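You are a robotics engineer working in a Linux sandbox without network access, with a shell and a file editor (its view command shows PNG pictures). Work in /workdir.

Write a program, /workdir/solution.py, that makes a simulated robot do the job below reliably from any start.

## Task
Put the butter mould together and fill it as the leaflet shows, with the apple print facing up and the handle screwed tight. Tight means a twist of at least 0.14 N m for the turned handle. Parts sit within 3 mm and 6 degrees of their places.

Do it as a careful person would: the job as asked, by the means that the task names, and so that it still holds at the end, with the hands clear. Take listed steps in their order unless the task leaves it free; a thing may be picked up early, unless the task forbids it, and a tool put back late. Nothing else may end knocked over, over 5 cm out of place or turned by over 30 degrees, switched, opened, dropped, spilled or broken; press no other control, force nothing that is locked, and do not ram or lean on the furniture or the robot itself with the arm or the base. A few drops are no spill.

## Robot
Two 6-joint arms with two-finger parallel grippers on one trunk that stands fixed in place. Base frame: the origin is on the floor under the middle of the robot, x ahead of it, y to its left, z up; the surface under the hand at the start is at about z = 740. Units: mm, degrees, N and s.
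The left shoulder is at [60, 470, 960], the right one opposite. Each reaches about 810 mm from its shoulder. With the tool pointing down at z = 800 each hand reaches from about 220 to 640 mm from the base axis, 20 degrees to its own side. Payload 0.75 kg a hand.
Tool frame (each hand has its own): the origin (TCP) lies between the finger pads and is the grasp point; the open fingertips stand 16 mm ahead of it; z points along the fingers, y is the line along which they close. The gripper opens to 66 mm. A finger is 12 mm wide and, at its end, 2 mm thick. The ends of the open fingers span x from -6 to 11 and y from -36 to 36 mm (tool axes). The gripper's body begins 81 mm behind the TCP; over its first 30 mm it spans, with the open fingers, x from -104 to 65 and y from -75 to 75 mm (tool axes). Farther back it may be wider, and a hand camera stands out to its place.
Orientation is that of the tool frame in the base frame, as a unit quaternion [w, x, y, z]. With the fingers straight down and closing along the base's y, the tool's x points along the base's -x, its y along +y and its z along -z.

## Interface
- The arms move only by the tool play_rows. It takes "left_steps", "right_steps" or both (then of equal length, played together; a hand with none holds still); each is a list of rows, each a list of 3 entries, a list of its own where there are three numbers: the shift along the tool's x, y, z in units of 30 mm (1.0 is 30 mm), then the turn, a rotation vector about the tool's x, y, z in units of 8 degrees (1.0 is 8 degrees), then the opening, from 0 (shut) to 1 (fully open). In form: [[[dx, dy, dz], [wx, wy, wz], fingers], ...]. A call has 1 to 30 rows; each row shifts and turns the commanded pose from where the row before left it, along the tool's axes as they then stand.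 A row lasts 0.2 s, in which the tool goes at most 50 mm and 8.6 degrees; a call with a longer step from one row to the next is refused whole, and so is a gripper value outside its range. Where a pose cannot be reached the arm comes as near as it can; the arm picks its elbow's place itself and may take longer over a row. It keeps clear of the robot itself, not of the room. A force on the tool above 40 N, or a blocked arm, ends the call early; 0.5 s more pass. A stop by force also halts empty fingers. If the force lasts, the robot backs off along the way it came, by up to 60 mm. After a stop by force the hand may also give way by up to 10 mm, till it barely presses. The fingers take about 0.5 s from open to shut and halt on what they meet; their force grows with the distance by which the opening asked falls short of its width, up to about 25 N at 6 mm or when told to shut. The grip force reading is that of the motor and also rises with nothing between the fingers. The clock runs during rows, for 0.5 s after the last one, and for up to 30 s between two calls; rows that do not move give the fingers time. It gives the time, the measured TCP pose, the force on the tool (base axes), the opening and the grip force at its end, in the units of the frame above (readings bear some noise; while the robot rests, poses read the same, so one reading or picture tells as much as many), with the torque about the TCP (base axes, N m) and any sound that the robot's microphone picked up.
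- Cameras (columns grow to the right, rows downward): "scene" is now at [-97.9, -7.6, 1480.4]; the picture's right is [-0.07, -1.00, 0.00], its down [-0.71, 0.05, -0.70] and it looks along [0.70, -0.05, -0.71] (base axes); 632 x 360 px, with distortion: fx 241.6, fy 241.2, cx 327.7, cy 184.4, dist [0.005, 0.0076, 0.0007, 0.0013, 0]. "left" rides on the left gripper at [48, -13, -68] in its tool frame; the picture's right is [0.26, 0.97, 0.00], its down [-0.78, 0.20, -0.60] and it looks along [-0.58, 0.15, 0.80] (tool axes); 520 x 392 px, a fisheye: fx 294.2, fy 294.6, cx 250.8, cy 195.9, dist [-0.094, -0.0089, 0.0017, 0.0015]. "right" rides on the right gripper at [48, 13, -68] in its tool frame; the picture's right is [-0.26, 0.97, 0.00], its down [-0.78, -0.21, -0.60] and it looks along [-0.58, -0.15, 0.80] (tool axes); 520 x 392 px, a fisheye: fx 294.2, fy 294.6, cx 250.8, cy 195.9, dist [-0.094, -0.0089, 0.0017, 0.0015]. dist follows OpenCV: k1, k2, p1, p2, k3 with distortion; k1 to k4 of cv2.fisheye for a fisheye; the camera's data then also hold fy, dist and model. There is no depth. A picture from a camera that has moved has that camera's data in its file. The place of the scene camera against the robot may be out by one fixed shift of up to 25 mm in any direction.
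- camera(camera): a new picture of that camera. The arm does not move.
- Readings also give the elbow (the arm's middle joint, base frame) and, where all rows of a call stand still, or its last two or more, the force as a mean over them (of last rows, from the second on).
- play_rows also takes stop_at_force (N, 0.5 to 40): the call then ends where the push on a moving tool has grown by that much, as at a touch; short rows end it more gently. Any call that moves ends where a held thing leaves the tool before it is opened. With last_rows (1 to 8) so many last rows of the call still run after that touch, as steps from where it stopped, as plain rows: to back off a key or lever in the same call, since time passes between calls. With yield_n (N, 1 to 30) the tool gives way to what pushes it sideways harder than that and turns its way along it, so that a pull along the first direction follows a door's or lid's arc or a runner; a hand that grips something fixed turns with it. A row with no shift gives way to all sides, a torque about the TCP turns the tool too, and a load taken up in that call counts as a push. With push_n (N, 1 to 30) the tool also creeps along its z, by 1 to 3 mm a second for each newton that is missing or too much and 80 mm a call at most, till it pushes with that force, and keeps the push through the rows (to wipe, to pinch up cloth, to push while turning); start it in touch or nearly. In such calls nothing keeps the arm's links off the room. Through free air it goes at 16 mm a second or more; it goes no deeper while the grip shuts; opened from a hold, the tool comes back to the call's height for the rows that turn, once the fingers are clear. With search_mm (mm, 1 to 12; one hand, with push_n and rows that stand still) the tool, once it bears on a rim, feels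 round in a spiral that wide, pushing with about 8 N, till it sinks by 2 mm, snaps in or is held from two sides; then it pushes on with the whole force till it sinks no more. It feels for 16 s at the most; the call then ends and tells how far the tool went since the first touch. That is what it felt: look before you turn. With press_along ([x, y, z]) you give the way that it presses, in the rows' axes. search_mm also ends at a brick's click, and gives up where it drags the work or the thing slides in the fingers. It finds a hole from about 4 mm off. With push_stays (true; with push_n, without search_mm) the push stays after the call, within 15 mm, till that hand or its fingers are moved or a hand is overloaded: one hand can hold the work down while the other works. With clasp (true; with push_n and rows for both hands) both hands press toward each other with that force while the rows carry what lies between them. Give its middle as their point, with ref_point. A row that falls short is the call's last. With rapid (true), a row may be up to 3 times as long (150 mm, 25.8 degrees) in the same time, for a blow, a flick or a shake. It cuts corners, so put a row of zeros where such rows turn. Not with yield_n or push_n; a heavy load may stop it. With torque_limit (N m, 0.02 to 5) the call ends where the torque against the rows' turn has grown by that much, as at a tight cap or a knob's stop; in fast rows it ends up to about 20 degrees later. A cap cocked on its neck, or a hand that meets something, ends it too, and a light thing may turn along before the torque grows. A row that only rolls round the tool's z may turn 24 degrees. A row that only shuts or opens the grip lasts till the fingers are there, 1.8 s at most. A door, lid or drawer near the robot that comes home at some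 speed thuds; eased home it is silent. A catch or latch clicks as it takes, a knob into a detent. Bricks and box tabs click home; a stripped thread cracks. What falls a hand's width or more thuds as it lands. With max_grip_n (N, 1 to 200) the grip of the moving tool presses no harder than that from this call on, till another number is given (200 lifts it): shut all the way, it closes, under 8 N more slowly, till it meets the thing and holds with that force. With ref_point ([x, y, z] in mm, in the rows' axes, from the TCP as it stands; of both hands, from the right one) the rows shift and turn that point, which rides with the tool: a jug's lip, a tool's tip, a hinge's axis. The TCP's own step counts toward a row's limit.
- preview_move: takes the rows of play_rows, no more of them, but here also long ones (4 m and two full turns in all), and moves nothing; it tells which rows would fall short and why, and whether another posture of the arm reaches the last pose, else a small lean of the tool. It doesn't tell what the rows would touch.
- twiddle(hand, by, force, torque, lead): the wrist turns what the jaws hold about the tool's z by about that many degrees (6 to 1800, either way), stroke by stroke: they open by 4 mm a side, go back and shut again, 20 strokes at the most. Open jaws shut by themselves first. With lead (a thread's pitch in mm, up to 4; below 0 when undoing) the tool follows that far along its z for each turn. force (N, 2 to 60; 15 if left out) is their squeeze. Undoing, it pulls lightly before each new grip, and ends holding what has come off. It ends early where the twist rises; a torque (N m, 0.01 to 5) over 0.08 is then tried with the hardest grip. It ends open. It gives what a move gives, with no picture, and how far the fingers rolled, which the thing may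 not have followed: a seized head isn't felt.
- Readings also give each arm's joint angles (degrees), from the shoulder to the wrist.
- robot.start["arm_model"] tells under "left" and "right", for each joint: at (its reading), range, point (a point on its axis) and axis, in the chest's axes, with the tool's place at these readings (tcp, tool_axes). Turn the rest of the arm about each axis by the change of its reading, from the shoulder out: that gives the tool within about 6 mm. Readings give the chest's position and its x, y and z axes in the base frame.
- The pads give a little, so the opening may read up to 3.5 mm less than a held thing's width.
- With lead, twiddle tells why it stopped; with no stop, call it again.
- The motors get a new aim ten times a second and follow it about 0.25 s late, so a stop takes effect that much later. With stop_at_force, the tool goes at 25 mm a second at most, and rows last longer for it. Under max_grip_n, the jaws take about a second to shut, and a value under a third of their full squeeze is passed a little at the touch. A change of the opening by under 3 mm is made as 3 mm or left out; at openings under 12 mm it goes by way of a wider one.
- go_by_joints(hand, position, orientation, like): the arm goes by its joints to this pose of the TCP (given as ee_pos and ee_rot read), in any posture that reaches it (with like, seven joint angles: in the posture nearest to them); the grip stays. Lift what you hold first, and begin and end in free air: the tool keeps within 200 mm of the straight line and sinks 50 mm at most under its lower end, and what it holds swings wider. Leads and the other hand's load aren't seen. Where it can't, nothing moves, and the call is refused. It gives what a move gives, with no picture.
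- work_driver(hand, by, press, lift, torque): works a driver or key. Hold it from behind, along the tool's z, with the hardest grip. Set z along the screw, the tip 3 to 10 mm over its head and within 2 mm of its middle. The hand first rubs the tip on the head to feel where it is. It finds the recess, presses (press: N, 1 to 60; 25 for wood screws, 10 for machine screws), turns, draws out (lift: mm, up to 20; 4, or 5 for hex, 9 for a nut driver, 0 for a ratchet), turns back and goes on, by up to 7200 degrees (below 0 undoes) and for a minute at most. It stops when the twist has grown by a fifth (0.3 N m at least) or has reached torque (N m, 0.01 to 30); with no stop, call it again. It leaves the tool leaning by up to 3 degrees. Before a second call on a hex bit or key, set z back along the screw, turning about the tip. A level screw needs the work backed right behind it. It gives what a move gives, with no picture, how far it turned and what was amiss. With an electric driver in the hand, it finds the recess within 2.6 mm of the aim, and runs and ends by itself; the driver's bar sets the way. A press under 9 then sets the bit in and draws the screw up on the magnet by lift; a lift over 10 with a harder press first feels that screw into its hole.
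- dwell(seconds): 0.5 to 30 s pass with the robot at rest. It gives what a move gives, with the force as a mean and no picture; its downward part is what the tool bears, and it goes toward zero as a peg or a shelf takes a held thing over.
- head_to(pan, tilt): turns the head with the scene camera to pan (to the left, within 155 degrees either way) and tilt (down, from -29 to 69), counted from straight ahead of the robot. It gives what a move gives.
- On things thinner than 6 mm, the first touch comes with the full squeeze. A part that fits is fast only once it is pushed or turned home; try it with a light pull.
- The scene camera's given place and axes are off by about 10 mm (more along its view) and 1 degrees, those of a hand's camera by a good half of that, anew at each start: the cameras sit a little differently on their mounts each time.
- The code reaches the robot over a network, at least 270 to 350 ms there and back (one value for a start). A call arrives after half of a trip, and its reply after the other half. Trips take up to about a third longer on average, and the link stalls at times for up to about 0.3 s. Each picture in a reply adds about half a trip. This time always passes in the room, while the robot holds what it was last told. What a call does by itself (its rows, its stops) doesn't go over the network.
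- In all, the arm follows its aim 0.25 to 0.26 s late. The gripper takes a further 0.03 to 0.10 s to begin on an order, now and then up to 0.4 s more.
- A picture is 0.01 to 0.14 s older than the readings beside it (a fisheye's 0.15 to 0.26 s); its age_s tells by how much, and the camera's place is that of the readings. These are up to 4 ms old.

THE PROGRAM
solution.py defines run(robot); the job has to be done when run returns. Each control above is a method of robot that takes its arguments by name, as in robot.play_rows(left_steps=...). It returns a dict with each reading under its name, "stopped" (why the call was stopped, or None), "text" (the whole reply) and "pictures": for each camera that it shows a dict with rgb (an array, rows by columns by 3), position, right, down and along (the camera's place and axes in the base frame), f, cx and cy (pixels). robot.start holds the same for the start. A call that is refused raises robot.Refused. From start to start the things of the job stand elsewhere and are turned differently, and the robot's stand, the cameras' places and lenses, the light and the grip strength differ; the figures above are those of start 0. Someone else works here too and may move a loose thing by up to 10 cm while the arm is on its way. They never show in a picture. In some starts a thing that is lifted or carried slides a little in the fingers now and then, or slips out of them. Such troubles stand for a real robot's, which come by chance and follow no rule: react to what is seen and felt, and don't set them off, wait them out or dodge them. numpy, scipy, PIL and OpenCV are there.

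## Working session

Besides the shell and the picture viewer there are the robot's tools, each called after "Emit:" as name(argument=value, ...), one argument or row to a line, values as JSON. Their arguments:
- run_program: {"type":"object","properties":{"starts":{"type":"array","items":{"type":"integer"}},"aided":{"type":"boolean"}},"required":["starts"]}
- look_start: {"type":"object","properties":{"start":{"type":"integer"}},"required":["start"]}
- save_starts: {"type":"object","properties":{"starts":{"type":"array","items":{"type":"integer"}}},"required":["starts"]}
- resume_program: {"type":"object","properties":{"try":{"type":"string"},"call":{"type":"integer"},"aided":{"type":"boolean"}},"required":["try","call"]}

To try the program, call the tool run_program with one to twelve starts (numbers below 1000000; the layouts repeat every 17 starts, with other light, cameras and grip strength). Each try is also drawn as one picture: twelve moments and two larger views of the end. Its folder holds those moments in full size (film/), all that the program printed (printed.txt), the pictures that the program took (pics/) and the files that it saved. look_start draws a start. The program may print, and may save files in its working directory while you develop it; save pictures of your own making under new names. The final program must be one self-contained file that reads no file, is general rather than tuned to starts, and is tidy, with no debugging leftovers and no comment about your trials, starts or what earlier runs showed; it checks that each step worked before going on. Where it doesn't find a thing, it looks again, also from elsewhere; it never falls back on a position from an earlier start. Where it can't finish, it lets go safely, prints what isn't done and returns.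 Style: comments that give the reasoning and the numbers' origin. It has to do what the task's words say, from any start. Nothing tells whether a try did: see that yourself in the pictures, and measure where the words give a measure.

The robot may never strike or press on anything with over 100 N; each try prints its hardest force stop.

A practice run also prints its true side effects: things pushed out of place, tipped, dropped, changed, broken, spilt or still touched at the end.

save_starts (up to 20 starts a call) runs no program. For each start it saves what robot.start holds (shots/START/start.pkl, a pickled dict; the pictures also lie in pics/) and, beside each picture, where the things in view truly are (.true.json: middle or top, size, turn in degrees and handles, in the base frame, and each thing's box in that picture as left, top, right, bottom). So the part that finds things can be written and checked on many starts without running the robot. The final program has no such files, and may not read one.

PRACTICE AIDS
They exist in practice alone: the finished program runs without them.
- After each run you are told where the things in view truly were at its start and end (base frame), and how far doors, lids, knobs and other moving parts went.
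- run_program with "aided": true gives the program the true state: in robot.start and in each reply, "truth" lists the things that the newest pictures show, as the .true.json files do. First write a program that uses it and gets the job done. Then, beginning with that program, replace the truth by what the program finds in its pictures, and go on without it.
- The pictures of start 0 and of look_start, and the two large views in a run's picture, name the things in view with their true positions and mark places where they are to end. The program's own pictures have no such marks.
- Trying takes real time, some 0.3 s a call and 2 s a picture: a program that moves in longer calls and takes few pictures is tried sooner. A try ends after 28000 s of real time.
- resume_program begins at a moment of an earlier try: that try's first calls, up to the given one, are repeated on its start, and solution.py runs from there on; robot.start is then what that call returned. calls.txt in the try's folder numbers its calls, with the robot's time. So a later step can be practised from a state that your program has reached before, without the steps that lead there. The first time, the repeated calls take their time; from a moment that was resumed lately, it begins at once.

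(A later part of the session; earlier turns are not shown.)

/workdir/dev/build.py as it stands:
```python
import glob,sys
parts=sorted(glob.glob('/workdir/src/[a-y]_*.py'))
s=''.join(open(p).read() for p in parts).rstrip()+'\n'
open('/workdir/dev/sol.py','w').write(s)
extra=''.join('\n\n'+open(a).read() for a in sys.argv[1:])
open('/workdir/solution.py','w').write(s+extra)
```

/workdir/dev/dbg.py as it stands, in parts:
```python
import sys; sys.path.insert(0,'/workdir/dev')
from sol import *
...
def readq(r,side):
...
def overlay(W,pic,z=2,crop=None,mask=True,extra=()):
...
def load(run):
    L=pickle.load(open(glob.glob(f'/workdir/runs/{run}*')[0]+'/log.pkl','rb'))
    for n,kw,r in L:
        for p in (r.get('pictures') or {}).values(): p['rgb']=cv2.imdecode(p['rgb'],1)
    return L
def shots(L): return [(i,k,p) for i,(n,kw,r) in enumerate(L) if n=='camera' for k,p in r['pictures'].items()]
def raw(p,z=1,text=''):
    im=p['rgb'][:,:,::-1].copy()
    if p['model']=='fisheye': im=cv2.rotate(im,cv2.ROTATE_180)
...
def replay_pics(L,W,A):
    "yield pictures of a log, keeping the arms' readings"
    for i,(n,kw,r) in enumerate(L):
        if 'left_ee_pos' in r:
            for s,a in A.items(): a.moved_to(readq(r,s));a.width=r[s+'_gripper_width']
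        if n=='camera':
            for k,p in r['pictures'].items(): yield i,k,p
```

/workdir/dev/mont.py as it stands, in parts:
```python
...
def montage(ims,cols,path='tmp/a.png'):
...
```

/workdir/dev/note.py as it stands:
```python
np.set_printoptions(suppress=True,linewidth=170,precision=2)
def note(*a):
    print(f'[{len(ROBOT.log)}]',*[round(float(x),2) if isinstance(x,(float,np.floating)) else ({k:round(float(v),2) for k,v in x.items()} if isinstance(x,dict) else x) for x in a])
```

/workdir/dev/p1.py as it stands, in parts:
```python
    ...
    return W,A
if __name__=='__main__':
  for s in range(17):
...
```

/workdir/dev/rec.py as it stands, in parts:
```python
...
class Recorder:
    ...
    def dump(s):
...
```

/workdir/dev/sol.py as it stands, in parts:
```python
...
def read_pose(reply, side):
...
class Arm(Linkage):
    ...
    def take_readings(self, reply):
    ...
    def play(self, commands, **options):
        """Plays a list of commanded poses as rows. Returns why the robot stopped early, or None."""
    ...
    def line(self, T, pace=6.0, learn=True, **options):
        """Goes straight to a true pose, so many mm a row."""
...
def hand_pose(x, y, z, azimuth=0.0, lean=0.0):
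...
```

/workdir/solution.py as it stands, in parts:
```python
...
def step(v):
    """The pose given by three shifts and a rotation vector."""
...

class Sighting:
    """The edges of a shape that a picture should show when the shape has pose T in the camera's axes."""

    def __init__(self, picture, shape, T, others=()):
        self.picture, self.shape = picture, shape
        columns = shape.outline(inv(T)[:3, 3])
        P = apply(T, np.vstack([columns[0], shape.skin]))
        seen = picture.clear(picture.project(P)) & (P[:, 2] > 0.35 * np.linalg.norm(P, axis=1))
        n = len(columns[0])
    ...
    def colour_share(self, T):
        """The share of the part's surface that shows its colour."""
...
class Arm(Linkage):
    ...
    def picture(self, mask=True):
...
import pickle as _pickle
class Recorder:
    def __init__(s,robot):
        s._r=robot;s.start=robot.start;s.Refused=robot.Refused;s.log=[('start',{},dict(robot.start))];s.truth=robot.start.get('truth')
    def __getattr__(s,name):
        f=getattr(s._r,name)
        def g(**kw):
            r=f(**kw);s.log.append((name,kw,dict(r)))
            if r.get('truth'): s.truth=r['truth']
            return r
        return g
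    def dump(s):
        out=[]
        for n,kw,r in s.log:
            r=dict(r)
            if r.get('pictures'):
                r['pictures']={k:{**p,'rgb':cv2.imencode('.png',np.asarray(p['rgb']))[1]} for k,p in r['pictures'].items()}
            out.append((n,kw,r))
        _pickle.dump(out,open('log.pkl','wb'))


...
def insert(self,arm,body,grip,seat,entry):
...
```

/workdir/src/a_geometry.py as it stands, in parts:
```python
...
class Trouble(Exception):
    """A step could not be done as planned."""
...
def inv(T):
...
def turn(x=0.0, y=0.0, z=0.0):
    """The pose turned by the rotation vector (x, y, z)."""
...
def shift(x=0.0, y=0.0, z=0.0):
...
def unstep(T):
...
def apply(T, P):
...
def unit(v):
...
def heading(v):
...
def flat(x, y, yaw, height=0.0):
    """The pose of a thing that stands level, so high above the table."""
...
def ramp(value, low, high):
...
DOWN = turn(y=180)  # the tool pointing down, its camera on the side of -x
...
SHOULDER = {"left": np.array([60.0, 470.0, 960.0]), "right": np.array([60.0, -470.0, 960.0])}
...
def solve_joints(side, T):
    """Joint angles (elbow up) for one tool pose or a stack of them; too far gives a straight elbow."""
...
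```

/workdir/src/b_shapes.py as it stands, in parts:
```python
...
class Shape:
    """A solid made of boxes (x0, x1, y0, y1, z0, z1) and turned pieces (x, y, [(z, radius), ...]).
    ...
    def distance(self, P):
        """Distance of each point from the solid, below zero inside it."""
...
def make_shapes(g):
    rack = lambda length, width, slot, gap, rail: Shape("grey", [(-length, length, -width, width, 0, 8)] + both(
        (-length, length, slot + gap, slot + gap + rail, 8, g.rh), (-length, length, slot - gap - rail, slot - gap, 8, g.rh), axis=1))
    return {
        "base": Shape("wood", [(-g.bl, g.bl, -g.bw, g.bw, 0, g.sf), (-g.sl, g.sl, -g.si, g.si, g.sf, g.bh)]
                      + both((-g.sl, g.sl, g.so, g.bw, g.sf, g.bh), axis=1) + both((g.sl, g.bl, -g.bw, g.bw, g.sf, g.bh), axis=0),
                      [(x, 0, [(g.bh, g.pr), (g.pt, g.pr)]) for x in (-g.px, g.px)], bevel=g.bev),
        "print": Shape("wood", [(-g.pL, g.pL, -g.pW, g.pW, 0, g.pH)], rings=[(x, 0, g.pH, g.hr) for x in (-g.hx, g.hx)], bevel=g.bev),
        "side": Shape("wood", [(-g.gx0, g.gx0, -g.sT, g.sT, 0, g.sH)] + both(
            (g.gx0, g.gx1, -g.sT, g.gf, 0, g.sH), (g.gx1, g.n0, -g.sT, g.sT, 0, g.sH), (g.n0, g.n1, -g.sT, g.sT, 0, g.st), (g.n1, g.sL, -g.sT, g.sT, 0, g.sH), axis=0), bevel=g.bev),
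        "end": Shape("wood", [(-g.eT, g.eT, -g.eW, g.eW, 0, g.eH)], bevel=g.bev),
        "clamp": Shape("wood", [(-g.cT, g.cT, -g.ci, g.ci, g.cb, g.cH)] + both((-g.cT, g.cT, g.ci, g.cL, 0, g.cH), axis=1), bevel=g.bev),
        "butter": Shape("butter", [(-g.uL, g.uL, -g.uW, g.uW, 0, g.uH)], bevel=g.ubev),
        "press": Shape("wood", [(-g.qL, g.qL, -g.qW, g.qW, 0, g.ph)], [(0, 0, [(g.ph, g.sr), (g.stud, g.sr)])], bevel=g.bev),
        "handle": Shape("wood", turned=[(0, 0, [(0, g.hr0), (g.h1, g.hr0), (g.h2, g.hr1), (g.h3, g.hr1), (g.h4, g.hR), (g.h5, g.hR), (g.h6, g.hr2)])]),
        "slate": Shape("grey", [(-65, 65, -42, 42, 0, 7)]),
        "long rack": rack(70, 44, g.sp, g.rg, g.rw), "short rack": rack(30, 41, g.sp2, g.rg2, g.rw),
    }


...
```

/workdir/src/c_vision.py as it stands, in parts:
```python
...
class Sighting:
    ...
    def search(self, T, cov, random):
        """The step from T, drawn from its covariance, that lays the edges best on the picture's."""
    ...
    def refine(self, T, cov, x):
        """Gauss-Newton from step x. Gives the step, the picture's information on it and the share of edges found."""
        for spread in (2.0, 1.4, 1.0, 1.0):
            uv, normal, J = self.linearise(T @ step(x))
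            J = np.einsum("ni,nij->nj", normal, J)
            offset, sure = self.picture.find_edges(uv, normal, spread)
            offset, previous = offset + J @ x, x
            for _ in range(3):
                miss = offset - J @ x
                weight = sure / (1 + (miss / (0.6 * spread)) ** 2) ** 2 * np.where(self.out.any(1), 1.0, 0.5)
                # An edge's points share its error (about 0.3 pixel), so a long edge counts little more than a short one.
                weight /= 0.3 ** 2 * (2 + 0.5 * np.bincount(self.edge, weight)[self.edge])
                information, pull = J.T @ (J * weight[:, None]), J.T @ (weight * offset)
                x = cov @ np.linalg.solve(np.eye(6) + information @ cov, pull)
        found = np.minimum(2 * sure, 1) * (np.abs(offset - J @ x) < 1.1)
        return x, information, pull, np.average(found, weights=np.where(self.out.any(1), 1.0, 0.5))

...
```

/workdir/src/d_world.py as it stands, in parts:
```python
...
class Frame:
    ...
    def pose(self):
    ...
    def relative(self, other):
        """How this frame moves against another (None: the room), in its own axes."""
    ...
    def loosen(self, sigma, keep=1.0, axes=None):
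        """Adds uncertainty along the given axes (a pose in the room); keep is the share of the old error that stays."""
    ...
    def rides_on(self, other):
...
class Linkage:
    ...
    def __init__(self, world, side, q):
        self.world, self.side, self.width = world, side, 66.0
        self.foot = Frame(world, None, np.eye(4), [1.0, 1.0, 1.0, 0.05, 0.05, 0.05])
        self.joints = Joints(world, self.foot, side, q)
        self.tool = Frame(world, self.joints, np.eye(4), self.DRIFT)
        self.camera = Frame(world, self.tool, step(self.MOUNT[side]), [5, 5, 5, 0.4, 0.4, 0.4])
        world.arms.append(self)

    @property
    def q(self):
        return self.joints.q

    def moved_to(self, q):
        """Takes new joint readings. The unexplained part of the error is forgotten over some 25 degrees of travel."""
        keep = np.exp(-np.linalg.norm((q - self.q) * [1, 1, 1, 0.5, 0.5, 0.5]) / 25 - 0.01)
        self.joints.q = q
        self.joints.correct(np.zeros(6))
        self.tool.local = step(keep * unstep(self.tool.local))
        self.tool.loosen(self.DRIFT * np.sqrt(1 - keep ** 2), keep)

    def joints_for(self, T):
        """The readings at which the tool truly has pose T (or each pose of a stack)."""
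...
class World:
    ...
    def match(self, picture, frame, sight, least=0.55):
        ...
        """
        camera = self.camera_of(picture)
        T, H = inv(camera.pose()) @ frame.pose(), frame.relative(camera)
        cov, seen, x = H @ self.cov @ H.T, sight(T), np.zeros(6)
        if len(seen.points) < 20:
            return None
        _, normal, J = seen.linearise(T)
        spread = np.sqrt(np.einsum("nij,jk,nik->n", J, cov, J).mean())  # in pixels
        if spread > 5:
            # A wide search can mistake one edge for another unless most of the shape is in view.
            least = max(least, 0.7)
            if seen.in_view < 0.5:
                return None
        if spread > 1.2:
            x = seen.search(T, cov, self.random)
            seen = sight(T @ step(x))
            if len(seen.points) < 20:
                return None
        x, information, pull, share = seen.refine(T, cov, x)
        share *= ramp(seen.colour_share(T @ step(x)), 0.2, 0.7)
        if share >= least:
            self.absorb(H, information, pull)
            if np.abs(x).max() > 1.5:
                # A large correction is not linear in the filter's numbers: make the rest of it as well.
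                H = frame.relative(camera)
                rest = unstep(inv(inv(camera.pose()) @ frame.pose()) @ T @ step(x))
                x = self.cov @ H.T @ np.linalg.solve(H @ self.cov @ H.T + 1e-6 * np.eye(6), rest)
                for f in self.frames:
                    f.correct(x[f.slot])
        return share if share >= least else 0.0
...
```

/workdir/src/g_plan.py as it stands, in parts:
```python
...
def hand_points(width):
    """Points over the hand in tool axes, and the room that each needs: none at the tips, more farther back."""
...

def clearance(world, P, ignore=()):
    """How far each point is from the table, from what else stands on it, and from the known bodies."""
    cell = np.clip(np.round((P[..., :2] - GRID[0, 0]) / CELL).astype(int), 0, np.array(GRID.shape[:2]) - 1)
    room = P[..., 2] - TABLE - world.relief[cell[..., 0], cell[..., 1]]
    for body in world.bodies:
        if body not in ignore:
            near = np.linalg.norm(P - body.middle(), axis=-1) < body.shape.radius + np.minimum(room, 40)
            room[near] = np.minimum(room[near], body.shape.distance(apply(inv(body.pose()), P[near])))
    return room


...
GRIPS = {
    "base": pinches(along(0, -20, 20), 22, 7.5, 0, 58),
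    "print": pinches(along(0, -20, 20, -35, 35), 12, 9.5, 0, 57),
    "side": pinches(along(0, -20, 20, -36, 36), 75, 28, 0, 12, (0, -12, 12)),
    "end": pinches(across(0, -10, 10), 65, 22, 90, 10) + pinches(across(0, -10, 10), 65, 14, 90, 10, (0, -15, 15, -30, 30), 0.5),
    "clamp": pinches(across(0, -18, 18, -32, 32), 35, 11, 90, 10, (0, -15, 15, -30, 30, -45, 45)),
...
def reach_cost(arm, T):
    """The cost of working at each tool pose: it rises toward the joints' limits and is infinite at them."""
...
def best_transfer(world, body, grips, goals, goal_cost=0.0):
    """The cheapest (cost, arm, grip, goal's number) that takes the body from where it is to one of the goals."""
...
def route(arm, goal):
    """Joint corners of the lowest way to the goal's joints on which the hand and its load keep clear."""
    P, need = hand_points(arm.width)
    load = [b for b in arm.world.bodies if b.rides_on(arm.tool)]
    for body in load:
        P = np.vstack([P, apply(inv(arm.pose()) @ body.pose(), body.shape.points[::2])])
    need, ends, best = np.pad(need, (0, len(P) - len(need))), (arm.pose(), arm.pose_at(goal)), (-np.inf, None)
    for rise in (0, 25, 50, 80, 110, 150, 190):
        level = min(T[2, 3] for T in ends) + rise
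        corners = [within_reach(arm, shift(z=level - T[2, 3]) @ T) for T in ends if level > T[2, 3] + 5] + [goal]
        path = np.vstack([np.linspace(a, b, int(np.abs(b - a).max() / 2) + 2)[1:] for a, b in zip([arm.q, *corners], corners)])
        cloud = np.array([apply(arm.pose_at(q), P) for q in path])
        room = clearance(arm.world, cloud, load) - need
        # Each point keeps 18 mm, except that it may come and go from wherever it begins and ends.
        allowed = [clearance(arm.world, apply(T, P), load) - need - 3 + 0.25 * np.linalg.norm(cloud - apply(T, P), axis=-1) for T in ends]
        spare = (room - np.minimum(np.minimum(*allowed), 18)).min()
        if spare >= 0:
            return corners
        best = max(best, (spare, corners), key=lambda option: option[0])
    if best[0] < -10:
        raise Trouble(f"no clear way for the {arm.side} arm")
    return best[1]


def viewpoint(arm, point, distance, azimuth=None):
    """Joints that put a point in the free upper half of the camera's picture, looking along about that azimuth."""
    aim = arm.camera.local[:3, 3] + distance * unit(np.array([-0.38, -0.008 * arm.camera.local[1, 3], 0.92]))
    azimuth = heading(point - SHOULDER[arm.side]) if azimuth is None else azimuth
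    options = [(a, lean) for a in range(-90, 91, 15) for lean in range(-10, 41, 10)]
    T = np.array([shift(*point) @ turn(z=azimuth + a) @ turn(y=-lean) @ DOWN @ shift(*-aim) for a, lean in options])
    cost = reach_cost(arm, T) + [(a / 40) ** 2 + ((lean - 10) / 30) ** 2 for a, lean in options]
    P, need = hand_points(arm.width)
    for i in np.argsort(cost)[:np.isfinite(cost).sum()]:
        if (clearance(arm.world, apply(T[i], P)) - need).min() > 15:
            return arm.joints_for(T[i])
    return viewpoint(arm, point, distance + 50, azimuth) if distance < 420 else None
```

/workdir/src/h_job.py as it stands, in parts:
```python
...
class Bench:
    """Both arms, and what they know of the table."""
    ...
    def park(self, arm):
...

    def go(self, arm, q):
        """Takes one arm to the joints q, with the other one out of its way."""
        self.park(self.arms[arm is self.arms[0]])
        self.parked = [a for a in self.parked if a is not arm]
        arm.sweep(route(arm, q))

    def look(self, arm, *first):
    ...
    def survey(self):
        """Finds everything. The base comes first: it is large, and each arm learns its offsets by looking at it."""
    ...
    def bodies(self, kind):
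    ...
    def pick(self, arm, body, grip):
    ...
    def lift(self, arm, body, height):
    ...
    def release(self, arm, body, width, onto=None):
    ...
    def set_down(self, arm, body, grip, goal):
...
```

Emit:
run_program(
  starts=[11],
)

```text
start 11: the program crashed; ended at 199 s after 87 calls; force stops 0; side effects: butter print is still touched; picture: runs/013_start11/film.png
truly, at the start (base frame, mm): mould base middle [449.0, 53.0, 756.0], turned -178.0 degrees; apple print board middle [451.0, 317.0, 746.0], turned 7.0 degrees; grooved side middle [564.0, 354.0, 786.0], turned -105.0 degrees; end board middle [568.0, -199.0, 781.0], turned 3.0 degrees; mould clamp middle [664.0, -327.0, 759.0], turned 95.0 degrees; grooved side middle [618.0, 340.0, 786.0], turned 75.0 degrees; end board middle [619.0, -197.0, 781.0], turned 3.0 degrees; mould clamp middle [566.0, -398.0, 759.0], turned -49.0 degrees; butter block middle [318.0, -191.0, 762.0], turned -145.0 degrees; pressing board middle [461.0, 496.0, 755.0], turned 108.0 degrees; turned handle middle [449.0, -62.0, 757.0], turned 72.0 degrees; butter slate middle [445.0, -170.0, 743.0], turned -90.0 degrees; short rack middle [593.0, -198.0, 750.0], turned -87.0 degrees
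truly, at the end (base frame, mm): mould base middle [324.0, -8.0, 756.0], turned 178.0 degrees; apple print board middle [327.0, -7.0, 809.0], turned 179.0 degrees; grooved side middle [564.0, 354.0, 786.0], turned -105.0 degrees; end board middle [568.0, -199.0, 781.0], turned 3.0 degrees; mould clamp middle [664.0, -327.0, 759.0], turned 95.0 degrees; grooved side middle [618.0, 340.0, 786.0], turned 75.0 degrees; end board middle [619.0, -197.0, 781.0], turned 3.0 degrees; mould clamp middle [566.0, -398.0, 759.0], turned -49.0 degrees; butter block middle [318.0, -191.0, 762.0], turned -145.0 degrees; turned handle middle [452.0, -63.0, 757.0], turned -18.0 degrees; butter slate middle [445.0, -170.0, 743.0], turned -90.0 degrees; short rack middle [593.0, -198.0, 750.0], turned -87.0 degrees
.92
[58] scene 0.96
[58] long rack 0.86
[58] short rack 0.9
[58] butter 0.94
[58] print 0.89
[58] press 0.86
[58] slate 0.93
[58] clamp 0.89
[58] clamp 0.92
[58] handle 0.82
[58] base [456.03  58.12 755.47] 2.52
[58] long rack [593.86 355.04 749.69] 75.95
[58] side [621.52 348.51 785.5 ] 76.1
[58] side [567.12 362.16 785.47] -103.92
[58] short rack [ 604.32 -191.37  749.69] 92.06
[58] end [ 630.88 -190.29  780.5 ] -177.25
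[58] end [ 579.49 -193.5   780.55] 1.61
[58] butter [ 327.88 -188.29  760.9 ] 35.75
[58] print [454.69 323.73 745.91] 7.51
[58] press [462.93 502.56 754.24] 108.99
[58] slate [ 454.85 -165.13  743.49] 91.02
[58] clamp [ 677.26 -320.2   757.4 ] 96.0
[58] clamp [ 579.4  -392.71  757.41] 132.1
[58] handle [457.56 -56.74 756.69] -110.32
[58] plan 0.02 left [ -4.55   0.    30.57 179.83  -0.     7.85]
[62] confirm base {'base': 0.86, 'slate': 1.0, 'handle': 0.89}
[64] confirm base {'base': 0.88, 'slate': 1.0, 'handle': 0.84}
[66] at grip [0.11 0.63 0.44 0.22 0.39 0.14]
[67] gripped 57.6 58 32.9 [-0.08  0.28  0.34  0.24  0.16  0.13]
[69] confirm base {'base': 0.82, 'handle': 0.81}
[69] in hand 57.6
[71] confirm base {'base': 0.86, 'slate': 1.0, 'butter': 0.93}
[73] set down [-3.76 -3.89  0.39 -0.23 -0.07 -0.97]
[76] confirm base {'base': 0.9, 'slate': 1.0, 'butter': 0.94}
[76] plan 0.0 left [  3.5   0.   18.5   0.  180.    0. ]
[79] confirm print {'print': 0.96, 'side': 0.93, 'long rack': 0.78, 'press': 0.94}
[81] confirm print {'print': 0.96, 'side': 0.87, 'long rack': 0.81, 'press': 0.8}
[83] at grip [-0.35 -0.66  0.45  0.09 -0.25  0.96]
[84] gripped 55.7 57 33.1 [-0.7  -0.72  0.61 -0.12 -0.39  1.3 ]
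[86] confirm print {'print': 0.92, 'side': 0.71, 'long rack': 0.84, 'press': 0.85}
[86] in hand 55.7
[88] confirm print {'print': 0.0, 'base': 1.0, 'slate': 1.0, 'butter': 0.93}
Traceback (most recent call last):
  File "solution.py", line 1277, in run
    B.pick(arm,b,g);B.lift(arm,b,30);insert(B,arm,b,g,seats[k],entry)
                                     ~~~~~~^^^^^^^^^^^^^^^^^^^^^^^^^^
  File "solution.py", line 1254, in insert
    self.confirm(arm,body)
    ~~~~~~~~~~~~^^^^^^^^^^
  File "solution.py", line 1167, in confirm
    raise Trouble(f"the {body.kind} is not where it was")
<run_path>.Trouble: the print is not where it was
```

```bash
cd /workdir && cat > dev/show.py <<'E'
from dbg import *
run=sys.argv[1];L=load(run);idx=[int(a) for a in sys.argv[2:]]
S={i+1:p for i,k,p in shots(L)}
montage([raw(S[i],1,i) for i in idx],min(len(idx),3))
E
python dev/show.py 013 62 69 76 81 86 88
```

```text
(no output)
```

View /workdir/tmp/a.png

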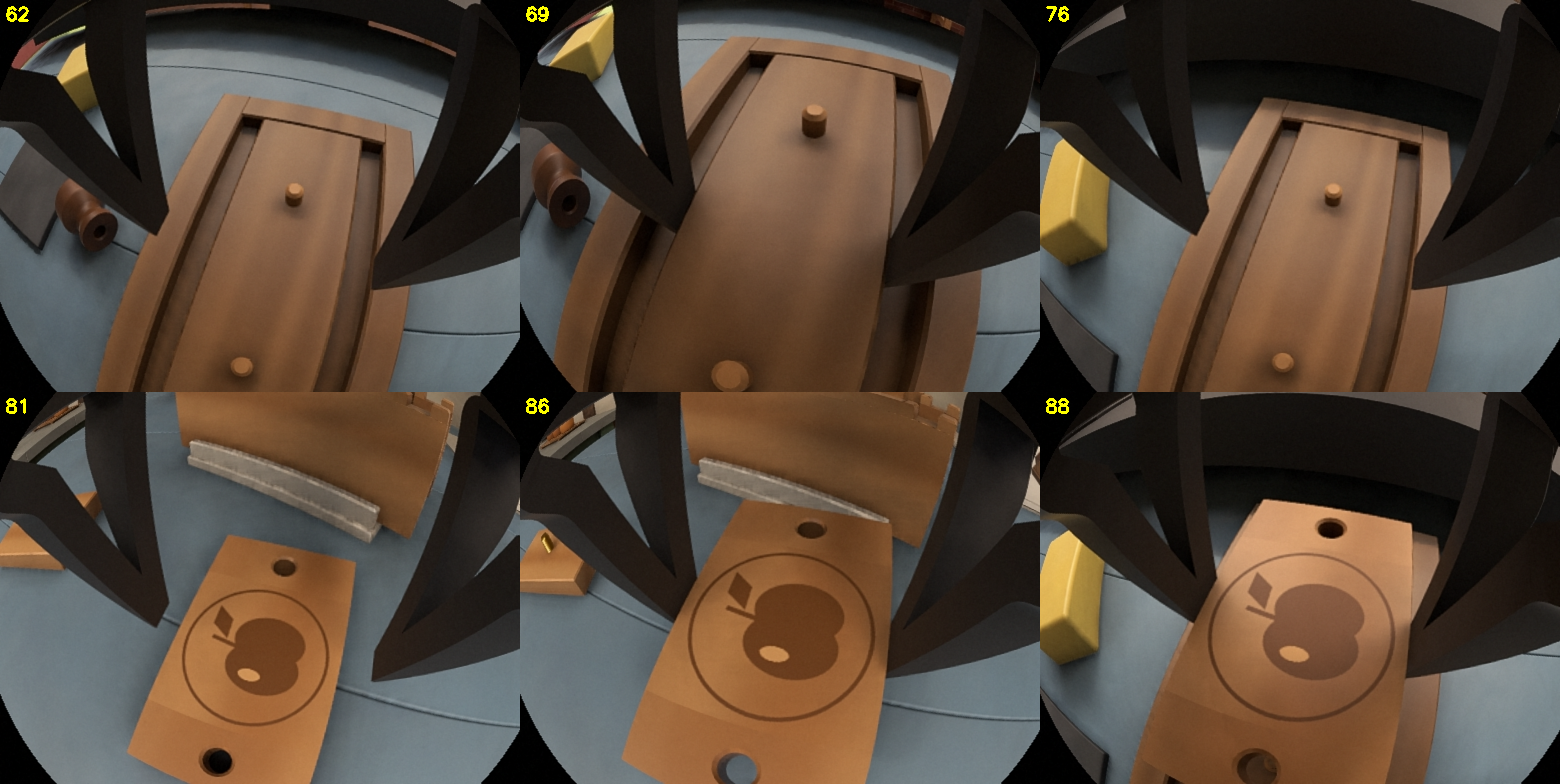

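```bash
cd /workdir && cat > dev/replay.py <<'E'
"replay a logged run through the current solution.py: replay(run, hook)"
import sys;sys.path.insert(0,'/workdir/dev')
import dbg
from dbg import *
class Done(BaseException): pass
class Fake:
    class Refused(Exception): pass
    def __init__(s,L,stop): s.L=L;s.start=L[0][2];s.i=1;s.last=s.start;s.stop=stop
    def __getattr__(s,name):
        def g(**kw):
            if s.i>=len(s.L) or s.i>=s.stop: raise Done()
            if name=='camera':
                while s.L[s.i][0]!='camera': s.i+=1;print('skipped',s.i)
            elif s.L[s.i][0]=='camera': print('extra',s.i);return s.last
            r=s.L[s.i][2];s.i+=1
            if 'left_ee_pos' in r: s.last=r
            return r
        return g
def replay(run,stop=10**9,patch=None,quiet=0,own=False):
    src=open(glob.glob(f'/workdir/runs/{run}*')[0]+'/solution.py' if own else '/workdir/solution.py').read()
    G={};exec(compile(src,'solution.py','exec'),G);F=Fake(load(run),stop)
    G['Recorder'].dump=lambda s:None
    n0=G['note'];G['note']=lambda *a:n0(*a) if F.i>=quiet else None
    W0=G['World'].__init__
    def init(s): W0(s);G['WORLD']=s
    G['World'].__init__=init
    P0=G['Picture'].__init__;G['PICS']={}
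    def pinit(s,*a,**k): P0(s,*a,**k);s.index=F.i;G['PICS']={**dict(list(G['PICS'].items())[-3:]),F.i:s}
    G['Picture'].__init__=pinit
    G['F']=F
    if patch: patch(G)
    try: G['run'](F)
    except Done: pass
    except G['Trouble'] as e: print('Trouble',e)
    return G
def trace(G,lo,hi,z=1.5):
    "print details of matches and draw overlays for pictures lo..hi"
    S=G['Sighting'];r0=S.refine;ims=G['IMS']=[]
    def refine(s,T,cov,x):
        r=r0(s,T,cov,x)
        if lo<=s.picture.index<=hi:
            kind=[k for k,v in G['SHAPES'].items() if v is s.shape]
            print('   ',s.picture.index,kind,'n',len(s.points),'view %.2f'%s.in_view,'x0',x,'x',r[0],'share %.2f col %.2f'%(r[3],s.colour_share(T@step(r[0]))))
        return r
    S.refine=refine
    o0=G['World'].observe
    def observe(s,p,*a,**k):
        r=o0(s,p,*a,**k)
        if lo<=p.index<=hi:
            im=overlay(s,p,z);cv2.putText(im,str(p.index),(5,20),0,.6,(0,255,255),2);ims.append(im)
        return r
    G['World'].observe=observe
if __name__=='__main__':
    lo,hi=int(sys.argv[2]),int(sys.argv[3]);z=float(sys.argv[4]) if len(sys.argv)>4 else 1.5
    G=replay(sys.argv[1],hi+1,lambda G:trace(G,lo,hi,z),lo,own='own' in sys.argv)
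    if G['IMS']: montage(G['IMS'],min(len(G['IMS']),2 if z>1.2 else 3))
E
time python dev/replay.py 013 86 88
```

```text
    86 ['print'] n 75 view 0.84 x0 [ 0.52  0.02 -0.18  0.08 -0.14  0.97] x [ 0.44  0.05 -0.19 -0.1   0.05  1.11] share 0.92 col 0.99
    86 ['side'] n 43 view 0.72 x0 [0. 0. 0. 0. 0. 0.] x [0.   0.04 0.28 0.02 0.03 0.03] share 0.90 col 1.00
    86 ['side'] n 22 view 0.03 x0 [0. 0. 0. 0. 0. 0.] x [ 0.05 -0.03 -0.08  0.02 -0.01  0.  ] share 0.71 col 1.00
    86 ['long rack'] n 139 view 0.17 x0 [0. 0. 0. 0. 0. 0.] x [-0.07 -0.01 -0.08 -0.02  0.04 -0.  ] share 0.84 col 0.98
    86 ['press'] n 80 view 0.68 x0 [0. 0. 0. 0. 0. 0.] x [-0.01 -0.11 -0.    0.01  0.   -0.06] share 0.85 col 0.80
[86] confirm print {'print': 0.92, 'side': 0.71, 'long rack': 0.84, 'press': 0.85}
[86] in hand 55.7
    88 ['print'] n 76 view 0.85 x0 [0.35 0.42 1.82 0.3  0.67 0.2 ] x [ 0.3   0.49  1.67  0.42  0.57 -0.07] share 0.63 col 1.00
    88 ['base'] n 59 view 0.07 x0 [-0.61  0.75  0.48  0.11  0.13  0.04] x [ 0.09  0.81  0.31  0.06 -0.05 -0.14] share 1.00 col 0.99
    88 ['slate'] n 57 view 0.15 x0 [0. 0. 0. 0. 0. 0.] x [ 0.14 -0.32 -0.09  0.01 -0.03  0.03] share 1.00 col 0.97
    88 ['butter'] n 82 view 0.85 x0 [0. 0. 0. 0. 0. 0.] x [-0.02 -0.03  0.04 -0.03 -0.01 -0.  ] share 0.93 col 0.98
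[88] confirm print {'print': 0.0, 'base': 1.0, 'slate': 1.0, 'butter': 0.93}
Trouble the print is not where it was
real	0m11.087s
user	0m13.290s
sys	0m0.460s
```

View /workdir/tmp/a.png

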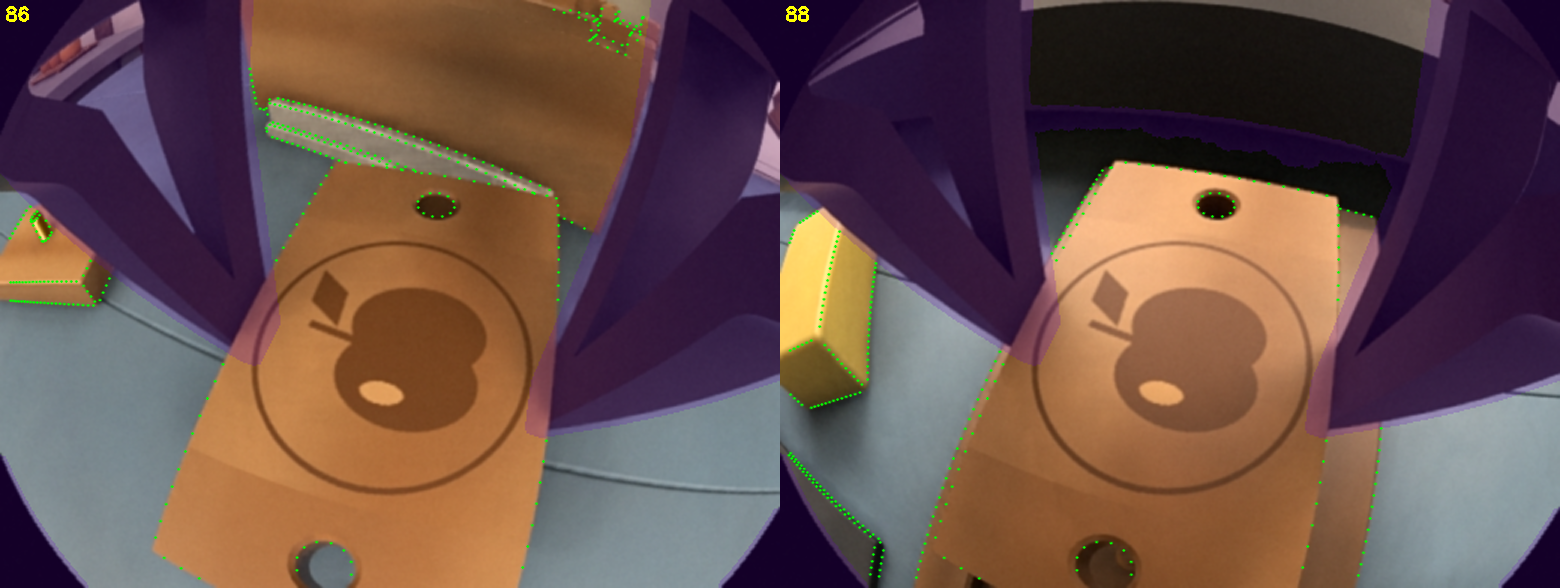

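```bash
cd /workdir && python - <<'E'
p='src/d_world.py';s=open(p).read()
old=s[s.index("        if spread > 5:\n"):s.index("        if share >= least:\n")]
new='''        wide = spread > 5  # a wide search can mistake one edge for another unless most of the shape is in view
        starts = [(seen, x)] if spread < 12 else []
        if spread > 1.2 and (not wide or seen.in_view >= 0.5):
            x = seen.search(T, cov, self.random)
            starts.append((sight(T @ step(x)), x))
        fits = [seen.refine(T, cov, x) for seen, x in starts if len(seen.points) >= 20]
        if not fits:
            return None
        x, information, pull, share = max(fits, key=lambda fit: fit[3])
        if wide:
            if seen.in_view < 0.5 and share < 0.8:
                return None
            least = max(least, 0.7)
'''
s=s.replace(old,new)
open(p,'w').write(s)
p='src/c_vision.py';s=open(p).read()
s=s.replace('''        return x, information, pull, np.average(found, weights=np.where(self.out.any(1), 1.0, 0.5))''','''        share = np.average(found, weights=np.where(self.out.any(1), 1.0, 0.5))
        return x, information, pull, share * ramp(self.colour_share(T @ step(x)), 0.2, 0.7)''')
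open(p,'w').write(s)
p='src/b_shapes.py';s=open(p).read()
s=s.replace("rings=[(x, 0, g.pH, g.hr) for x in (-g.hx, g.hx)]","rings=[(x, 0, g.pH, 5.0) for x in (-g.hx, g.hx)]")
open(p,'w').write(s)
p='src/g_plan.py';s=open(p).read()
s=s.replace('''def clearance(world''','''HAND = Shape("dark", [(-104, 78, -78, 78, -230, -54), (-25, 22, -65, 65, -54, 16)])  # a hand as an obstacle to the other


def clearance(world''')
s=s.replace('''        room = clearance(arm.world, cloud, load) - need
        # Each point keeps 18 mm, except that it may come and go from wherever it begins and ends.
        allowed = [clearance(arm.world, apply(T, P), load) - need - 3 + 0.25 * np.linalg.norm(cloud - apply(T, P), axis=-1) for T in ends]
        spare = (room - np.minimum(np.minimum(*allowed), 18)).min()
''','''        # Each point keeps 18 mm, except that it may come and go from wherever it begins and ends.
        allowed = [room(apply(T, P)) - 3 + 0.25 * np.linalg.norm(cloud - apply(T, P), axis=-1) for T in ends]
        spare = (room(cloud) - np.minimum(np.minimum(*allowed), 18)).min()
''')
s=s.replace('''    P, need = hand_points(arm.width)
    load = [b''','''    def room(points):
        return np.minimum(clearance(arm.world, points, load), HAND.distance(apply(inv(arm.other.pose()), points))) - need

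    P, need = hand_points(66.0 * max(arm.opening, arm.width / 66))
    load = [b''')
a=s.index('def viewpoint(')
s=s[:a]+'''def viewpoint(arm, point, distance, azimuth=None, lean=10, clear_of=None):
    """Joints that put a point in the free upper half of the camera's picture, with the hand at about that
    azimuth and lean. It keeps clear of the other hand at the poses clear_of."""
    azimuth = heading(point - SHOULDER[arm.side]) if azimuth is None else azimuth
    direction = unit(np.array([-0.38, -0.008 * arm.camera.local[1, 3], 0.92]))
    options = np.array(list(itertools.product(range(-90, 91, 15), range(-20, 31, 10), range(0, 151, 30))))
    T = np.array([shift(*point) @ turn(z=azimuth + a) @ turn(y=-lean - b) @ DOWN
                  @ shift(*-arm.camera.local[:3, 3] - (distance + c) * direction) for a, b, c in options])
    cost = reach_cost(arm, T) + ((options / [40, 25, 60]) ** 2).sum(1)
    for i in np.argsort(cost)[:np.isfinite(cost).sum()]:
        P = apply(T[i], hand_points(arm.width)[0])
        if clearance(arm.world, P).min() > 22 and all(HAND.distance(apply(inv(U), P)).min() > 25 for U in clear_of or ()):
            return arm.joints_for(T[i])
    raise Trouble(f"the {arm.side} hand finds no place to look from")


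'''
open(p,'w').write(s)
p='src/d_world.py';s=open(p).read()
s=s.replace('''    def moved_to(self, q):''','''    @property
    def other(self):
        return self.world.arms[self is self.world.arms[0]]

    def moved_to(self, q):''')
open(p,'w').write(s)
p='src/h_job.py';s=open(p).read()
s=s.replace('''    def go(self, arm, q):
        """Takes one arm to the joints q, with the other one out of its way."""
        self.park(self.arms[arm is self.arms[0]])
''','''    def go(self, arm, q, alone=True):
        """Takes one arm to the joints q, as a rule with the other one out of its way."""
        if alone:
            self.park(arm.other)
''')
open(p,'w').write(s)
E
cat > dev/x_1.py <<'E'
def insert(self,arm,body,grip,seat,entry):
    base=self.bodies('base')[0];W=self.world;obs=arm.other
    above=lambda h: shift(z=h)@base.pose()@seat()@inv(body.local)
    miss=lambda: unstep(inv(base.pose()@seat())@body.pose())
    def sd():
        H=body.relative(base);return np.sqrt(np.diag(H@self.world.cov@H.T))
    def both(tag):
        body.loosen([.5,.1,.5,.2,.7,.2],axes=arm.pose())
        a=self.look(arm,body)[1];m=miss();b=self.look(obs,base,body)[1]
        f=lambda d:' '.join(f'{k.kind[:2]}{v:.1f}' for k,v in d.items() if v is not None and (k is body or k.rides_on(base)))
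        note(tag,m,'->',miss(),sd(),f(a),'|',f(b))
    self.go(arm,arm.joints_for(above(entry+25)))
    body.loosen([1.5,.2,1.5,.3,2,.3],axes=arm.pose())
    spot=apply(base.pose()@seat(),(0,0,entry))
    self.go(obs,viewpoint(obs,spot,220,45*np.sign(SHOULDER[arm.side][1]),30,[above(0),above(entry+45)]),False)
    both('wait')
    for i in range(2):
        arm.line(above(entry+10-4*i),3);both('hover')
    for h in (entry+2,entry-3,entry-8)+((entry/2,) if entry>20 else ())+(-4,):
        arm.line(above(h),2,learn=False)
        note('down',h,miss(),arm.reply[arm.side+'_force'])
    both('end')
    if miss()[2]>2.5:
        r=arm.robot.play_rows(**{arm.side+'_steps':[[[0,0,0],[0,0,0],arm.opening]]*5},push_n=8,search_mm=4,press_along=(inv(arm.command)[:3,:3]@[0,0,-1]).tolist())
        arm.take_readings(r);note(r['text'][:300]);arm.command=read_pose(r,arm.side);both('searched')
    self.release(arm,body,grip.width,base)
    body.loosen([1,1,2,1,1,1]);both('left')
def run(robot):
    global ROBOT
    ROBOT=robot=Recorder(robot);B=Bench(robot);W=B.world
    try:
        B.survey()
        base=B.bodies('base')[0]
        goals=[flat(335,0,a) for a in(0,180)]
        c,arm,g,k=best_transfer(W,base,GRIPS['base'],goals);note('plan',c,arm.side,unstep(g.after))
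        B.pick(arm,base,g);B.lift(arm,base,25);B.set_down(arm,base,g,goals[k])
        S=lambda T:[T@turn(z=a) for a in(0,180)]
        for kind,seats,entry in(('print',S(shift(z=22)),11),('side',[shift(y=-35.7,z=13)],21),('side',[turn(z=180)@shift(y=-35.7,z=13)],21),
              ('end',S(shift(x=56.7,z=22)),67),('end',S(shift(x=-56.7,z=22)),67),('clamp',S(shift(x=74,z=63.5)),26),('clamp',S(shift(x=-74,z=63.5)),26)):
            plans=[(best_transfer(W,b,GRIPS[kind],[base.pose()@s for s in seats]),b) for b in B.bodies(kind) if not b.rides_on(base)]
            (c,arm,g,k),b=min(plans,key=lambda p:p[0][0]);note('plan',kind,c,arm.side,unstep(g.after),g.skew)
            B.pick(arm,b,g);B.lift(arm,b,30);insert(B,arm,b,g,lambda:seats[k],entry)
    finally: robot.dump()
E
sed -i 's/^        note("confirm".*/        note("confirm", body.kind, seen[body])/' src/h_job.py
python dev/build.py dev/rec.py dev/note.py dev/x_1.py
```

```text
(no output)
```

Emit:
run_program(
  starts=[11],
)

```text
start 11: the program crashed; ended at 194 s after 86 calls; force stops 0; side effects: butter print is still touched; picture: runs/014_start11/film.png
truly, at the start (base frame, mm): mould base middle [449.0, 53.0, 756.0], turned -178.0 degrees; apple print board middle [451.0, 317.0, 746.0], turned 7.0 degrees; grooved side middle [564.0, 354.0, 786.0], turned -105.0 degrees; end board middle [568.0, -199.0, 781.0], turned 3.0 degrees; mould clamp middle [664.0, -327.0, 759.0], turned 95.0 degrees; grooved side middle [618.0, 340.0, 786.0], turned 75.0 degrees; end board middle [619.0, -197.0, 781.0], turned 3.0 degrees; mould clamp middle [566.0, -398.0, 759.0], turned -49.0 degrees; butter block middle [318.0, -191.0, 762.0], turned -145.0 degrees; pressing board middle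 [461.0, 496.0, 755.0], turned 108.0 degrees; turned handle middle [449.0, -62.0, 757.0], turned 72.0 degrees; butter slate middle [445.0, -170.0, 743.0], turned -90.0 degrees; short rack middle [593.0, -198.0, 750.0], turned -87.0 degrees
truly, at the end (base frame, mm): mould base middle [328.0, -7.0, 756.0], turned 179.0 degrees; apple print board middle [335.0, -6.0, 805.0], turned -1.0 degrees; grooved side middle [564.0, 354.0, 786.0], turned -105.0 degrees; end board middle [568.0, -199.0, 781.0], turned 3.0 degrees; mould clamp middle [664.0, -327.0, 759.0], turned 95.0 degrees; grooved side middle [618.0, 340.0, 786.0], turned 75.0 degrees; end board middle [619.0, -197.0, 781.0], turned 3.0 degrees; mould clamp middle [566.0, -398.0, 759.0], turned -49.0 degrees; butter block middle [318.0, -191.0, 762.0], turned -145.0 degrees; pressing board middle [461.0, 496.0, 755.0], turned 108.0 degrees; butter slate middle [445.0, -170.0, 743.0], turned -90.0 degrees; short rack middle [593.0, -198.0, 750.0], turned -87.0 degrees; long rack middle [591.0, 347.0, 750.0], turned -105.0 degrees
[14] base look left 0.9
[16] base look left 0.87
[18] base look left 0.95
[40] base look right 0.97
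[42] base look right 0.91
[44] base look right 0.9
[58] scene 0.95
[58] long rack 0.86
[58] short rack 0.86
[58] butter 0.93
[58] print 0.88
[58] press 0.85
[58] slate 0.95
[58] clamp 0.89
[58] clamp 0.92
[58] handle 0.84
[58] plan 0.02 left [ -4.55   0.    30.57 179.83  -0.     7.85]
[62] confirm base 0.9
[64] confirm base 0.89
[66] at grip [-3.03  3.59 -0.98  0.07  0.49  0.77]
[67] gripped 57.6 58 33.1 [-2.43  2.09 -0.33  0.2   0.38  0.55]
[69] confirm base 0.91
[69] in hand 57.6
[71] confirm base 0.87
[73] set down [ 0.17 -3.49  0.55 -0.58 -0.41 -0.45]
[76] confirm base 0.91
[76] plan print 0.0 left [  3.5   0.   18.5   0.  180.    0. ] 0
[79] confirm print 0.9
[81] confirm print 0.9
[83] at grip [ 0.51 -0.31 -1.11  0.34 -0.32  0.6 ]
[84] gripped 55.7 57 32.9 [ 0.13 -0.54 -0.92  0.33 -0.2   0.82]
[86] confirm print 0.87
[86] in hand 55.7
Traceback (most recent call last):
  File "solution.py", line 1301, in run
    B.pick(arm,b,g);B.lift(arm,b,30);insert(B,arm,b,g,lambda:seats[k],entry)
                                     ~~~~~~^^^^^^^^^^^^^^^^^^^^^^^^^^^^^^^^^
  File "solution.py", line 1274, in insert
    self.go(obs,viewpoint(obs,spot,220,45*np.sign(SHOULDER[arm.side][1]),30,[above(0),above(entry+45)]),False)
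    ~~~~~~~^^^^^^^^^^^^^^^^^^^^^^^^^^^^^^^^^^^^^^^^^^^^^^^^^^^^^^^^^^^^^^^^^^^^^^^^^^^^^^^^^^^^^^^^^^^^^^^^^^^
  File "solution.py", line 1115, in go
    arm.sweep(route(arm, q))
              ~~~~~^^^^^^^^
  File "solution.py", line 1062, in route
    raise Trouble(f"no clear way for the {arm.side} arm")
<run_path>.Trouble: no clear way for the right arm
```

```bash
cd /workdir && cat > dev/jl.py <<'E'
from dbg import *
L=load(sys.argv[1]);lo,hi=int(sys.argv[2]),int(sys.argv[3])
C={s:read_pose(L[0][2],s) for s in('left','right')};pq={s:readq(L[0][2],s) for s in C};pc=dict(pq)
for i,(n,kw,r) in enumerate(L):
    if n!='play_rows': continue
    for s in C:
        if s+'_steps' in kw:
            for d,w,o in kw[s+'_steps']: C[s]=C[s]@step(np.r_[np.array(d)*30,np.array(w)*8])
            qc=solve_joints(s,C[s]);q=readq(r,s)
            if lo<=i+1<=hi: print(i+1,s[0],len(kw[s+'_steps']),'q',q.round(),'dcmd',qc-pc[s],'dq',q-pq[s],'lag',qc-q)
            pq[s]=q;pc[s]=qc
            if r['stopped']: C[s]=read_pose(r,s)
E
python dev/jl.py 014 59 90
```

```text
59 r 22 q [-40. -17. 120.  -1.  81.   0.] dcmd [ -77.79  -33.75   34.51    0.52   -0.65 -108.55] dq [ -78.24  -33.53   34.35    1.69   -0.93 -108.81] lag [ 0.49 -0.67  0.05 -1.01  0.46  0.43]
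60 l 30 q [-27.  35.  71.  -1.  71. 102.] dcmd [-69.86  53.57 -49.2    3.47  -6.48  98.92] dq [-70.38  51.85 -49.17   4.09  -6.15  98.41] lag [-0.42  0.65 -0.5   0.92 -0.04 -0.44]
61 l 8 q [-48.  51.  56.   1.  70. 130.] dcmd [-20.28  15.09 -14.11   1.22  -1.78  28.24] dq [-20.53  15.32 -14.74   1.85  -1.29  27.32] lag [-0.16  0.42  0.13  0.3  -0.53  0.48]
63 l 4 q [-48.  52.  57.   2.  67. 130.] dcmd [-0.01  1.25  1.92  0.45 -2.86  0.31] dq [-0.04  1.63  0.88  0.55 -2.8   0.4 ] lag [-0.13  0.05  1.17  0.2  -0.59  0.39]
65 l 7 q [-48.  54.  59.   2.  64. 130.] dcmd [ 0.    1.87  1.27 -0.35 -2.86  0.1 ] dq [-0.13  1.54  1.95 -0.15 -3.34  0.19] lag [-0.    0.38  0.5  -0.   -0.11  0.29]
66 l 2 q [-48.  54.  59.   2.  64. 130.] dcmd [-0.4   0.3  -0.   -0.31 -0.21 -0.01] dq [-0.39  0.27 -0.06  0.   -0.05 -0.05] lag [-0.01  0.4   0.55 -0.32 -0.27  0.33]
67 l 3 q [-48.  54.  59.   2.  64. 130.] dcmd [0. 0. 0. 0. 0. 0.] dq [ 0.15  0.02  0.07 -0.01  0.07 -0.07] lag [-0.16  0.38  0.48 -0.3  -0.34  0.41]
68 l 6 q [-49.  53.  58.   1.  67. 130.] dcmd [-0.48 -3.66 -1.33  0.39  3.79  0.13] dq [-0.58 -1.03 -0.48 -0.08  3.38  0.31] lag [-0.07 -2.26 -0.36  0.17  0.07  0.22]
70 l 10 q [-62.  47.  67.   2.  64. 118.] dcmd [-13.11  -3.51  10.33   0.31  -3.85 -12.34] dq [-13.32  -5.57   9.01   0.41  -3.02 -12.08] lag [ 0.15 -0.2   0.95  0.07 -0.76 -0.04]
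72 l 4 q [-62.  49.  68.   2.  62. 119.] dcmd [-0.    1.53  0.18 -0.63 -2.01  0.59] dq [ 0.12  1.35  0.75 -0.33 -2.45  0.32] lag [ 0.03 -0.02  0.38 -0.24 -0.32  0.23]
73 l 5 q [-62.  50.  68.   2.  60. 119.] dcmd [ 0.18  1.11 -1.07  0.05 -1.08 -0.11] dq [ 0.11  0.78 -0.42  0.03 -1.29  0.07] lag [ 0.1   0.31 -0.26 -0.22 -0.11  0.05]
74 l 3 q [-62.  50.  68.   1.  60. 119.] dcmd [-0. -0.  0.  0.  0. -0.] dq [ 0.17 -0.01  0.01 -0.06 -0.1  -0.14] lag [-0.07  0.32 -0.27 -0.15 -0.02  0.19]
75 l 10 q [-62.  45.  66.   2.  65. 119.] dcmd [-0.02 -6.31 -1.2  -0.26  5.66  0.53] dq [-0.03 -4.78 -1.34  0.11  4.98  0.17] lag [-0.06 -1.21 -0.14 -0.52  0.67  0.56]
77 l 30 q [-32.  32.  93.  -3.  53.  17.] dcmd [  29.65  -12.31   26.26   -3.45  -12.1  -102.94] dq [  29.6   -12.8    26.44   -4.31  -11.78 -101.94] lag [-0.01 -0.72 -0.33  0.34  0.35 -0.44]
78 l 12 q [-20.  27. 103.  -5.  49. -25.] dcmd [ 12.11  -4.93  10.43  -1.46  -4.5  -41.68] dq [ 12.03  -4.7   10.06  -1.82  -4.35 -41.47] lag [ 0.06 -0.95  0.05  0.69  0.2  -0.66]
80 l 5 q [-20.  30. 104.  -4.  46. -25.] dcmd [ 0.1   4.63  0.5   0.72 -3.83 -0.22] dq [ 0.1   2.85  0.58  0.1  -3.45 -0.12] lag [ 0.07  0.82 -0.04  1.31 -0.17 -0.76]
82 l 6 q [-20.  33. 104.  -4.  43. -25.] dcmd [-0.01  2.64 -0.46  0.67 -2.27 -0.13] dq [ 0.06  2.71  0.14  0.93 -2.67 -0.58] lag [ 0.    0.75 -0.64  1.05  0.22 -0.31]
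83 l 2 q [-20.  33. 104.  -4.  42. -24.] dcmd [-0.    0.44 -0.25  0.11 -0.27  1.06] dq [ 0.01  0.16  0.07 -0.06 -0.46  1.1 ] lag [-0.    1.03 -0.96  1.22  0.41 -0.35]
84 l 3 q [-20.  33. 104.  -4.  43. -24.] dcmd [ 0.  0. -0. -0.  0.  0.] dq [ 0.02  0.13 -0.22 -0.06  0.2   0.28] lag [-0.02  0.89 -0.75  1.27  0.22 -0.63]
85 l 6 q [-20.  29. 103.  -4.  47. -23.] dcmd [ 0.02 -5.97 -0.29 -0.27  4.51  1.02] dq [-0.04 -4.42 -0.07 -0.07  4.17  0.84] lag [ 0.05 -0.65 -0.96  1.07  0.55 -0.44]
87 l 15 q [-59.  48.  60.  -2.  71. -57.] dcmd [-39.62  20.79 -42.4    0.87  23.65 -33.31] dq [-39.33  19.46 -43.11   1.92  24.3  -33.92] lag [-0.24  0.68 -0.25  0.02 -0.1   0.17]
```

```bash
cd /workdir && cat > dev/x_2.py <<'E'
def run(robot):
    global ROBOT
    ROBOT=robot=Recorder(robot);B=Bench(robot);W=B.world;a=B.arms[0]
    try:
        B.go(a,a.joints_for(hand_pose(330,0,900,-60,10)))
        for i in range(12): a.play([a.command])
        for i in range(4): a.take_readings(robot.dwell(seconds=1))
        for i in range(6): a.play([a.command]*10)
        for d in ((1,0,0),(0,1,0),(0,0,-1)):
            for k in [1]*8+[-1]*8: a.play([shift(*np.array(d)*k)@a.command])
        for i in range(6):
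            C=a.command
            a.play([shift(3*(1-t)*np.cos(t*12*np.pi/2),3*(1-t)*np.sin(t*12*np.pi/2),0)@C for t in np.arange(1,25)/24])
        for i in range(4):
            for k in(1,-1):
                C=a.command;a.play([shift(z=k*3*t)@C for t in range(1,9)])
    finally: robot.dump()
E
python dev/build.py dev/rec.py dev/note.py dev/x_2.py
cat > dev/cl.py <<'E'
from dbg import *
L=load(sys.argv[1]);lo,hi=int(sys.argv[2]),int(sys.argv[3])
C={s:read_pose(L[0][2],s) for s in('left','right')};s='left';M0=None
for i,(n,kw,r) in enumerate(L):
    if 'left_ee_pos' not in r: continue
    for d,w,o in kw.get(s+'_steps',[]): C[s]=C[s]@step(np.r_[np.array(d)*30,np.array(w)*8])
    M=read_pose(r,s)
    if lo<=i<=hi:
        if M0 is None: M0=C[s].copy()
        print(i,n[0],len(kw.get(s+'_steps',[])),(C[s]-M0)[:3,3].round(),(M-C[s])[:3,3].round(1),unstep(M@inv(C[s]))[3:].round(1),solve_joints(s,C[s])-readq(r,s))
E
```

```text
(no output)
```

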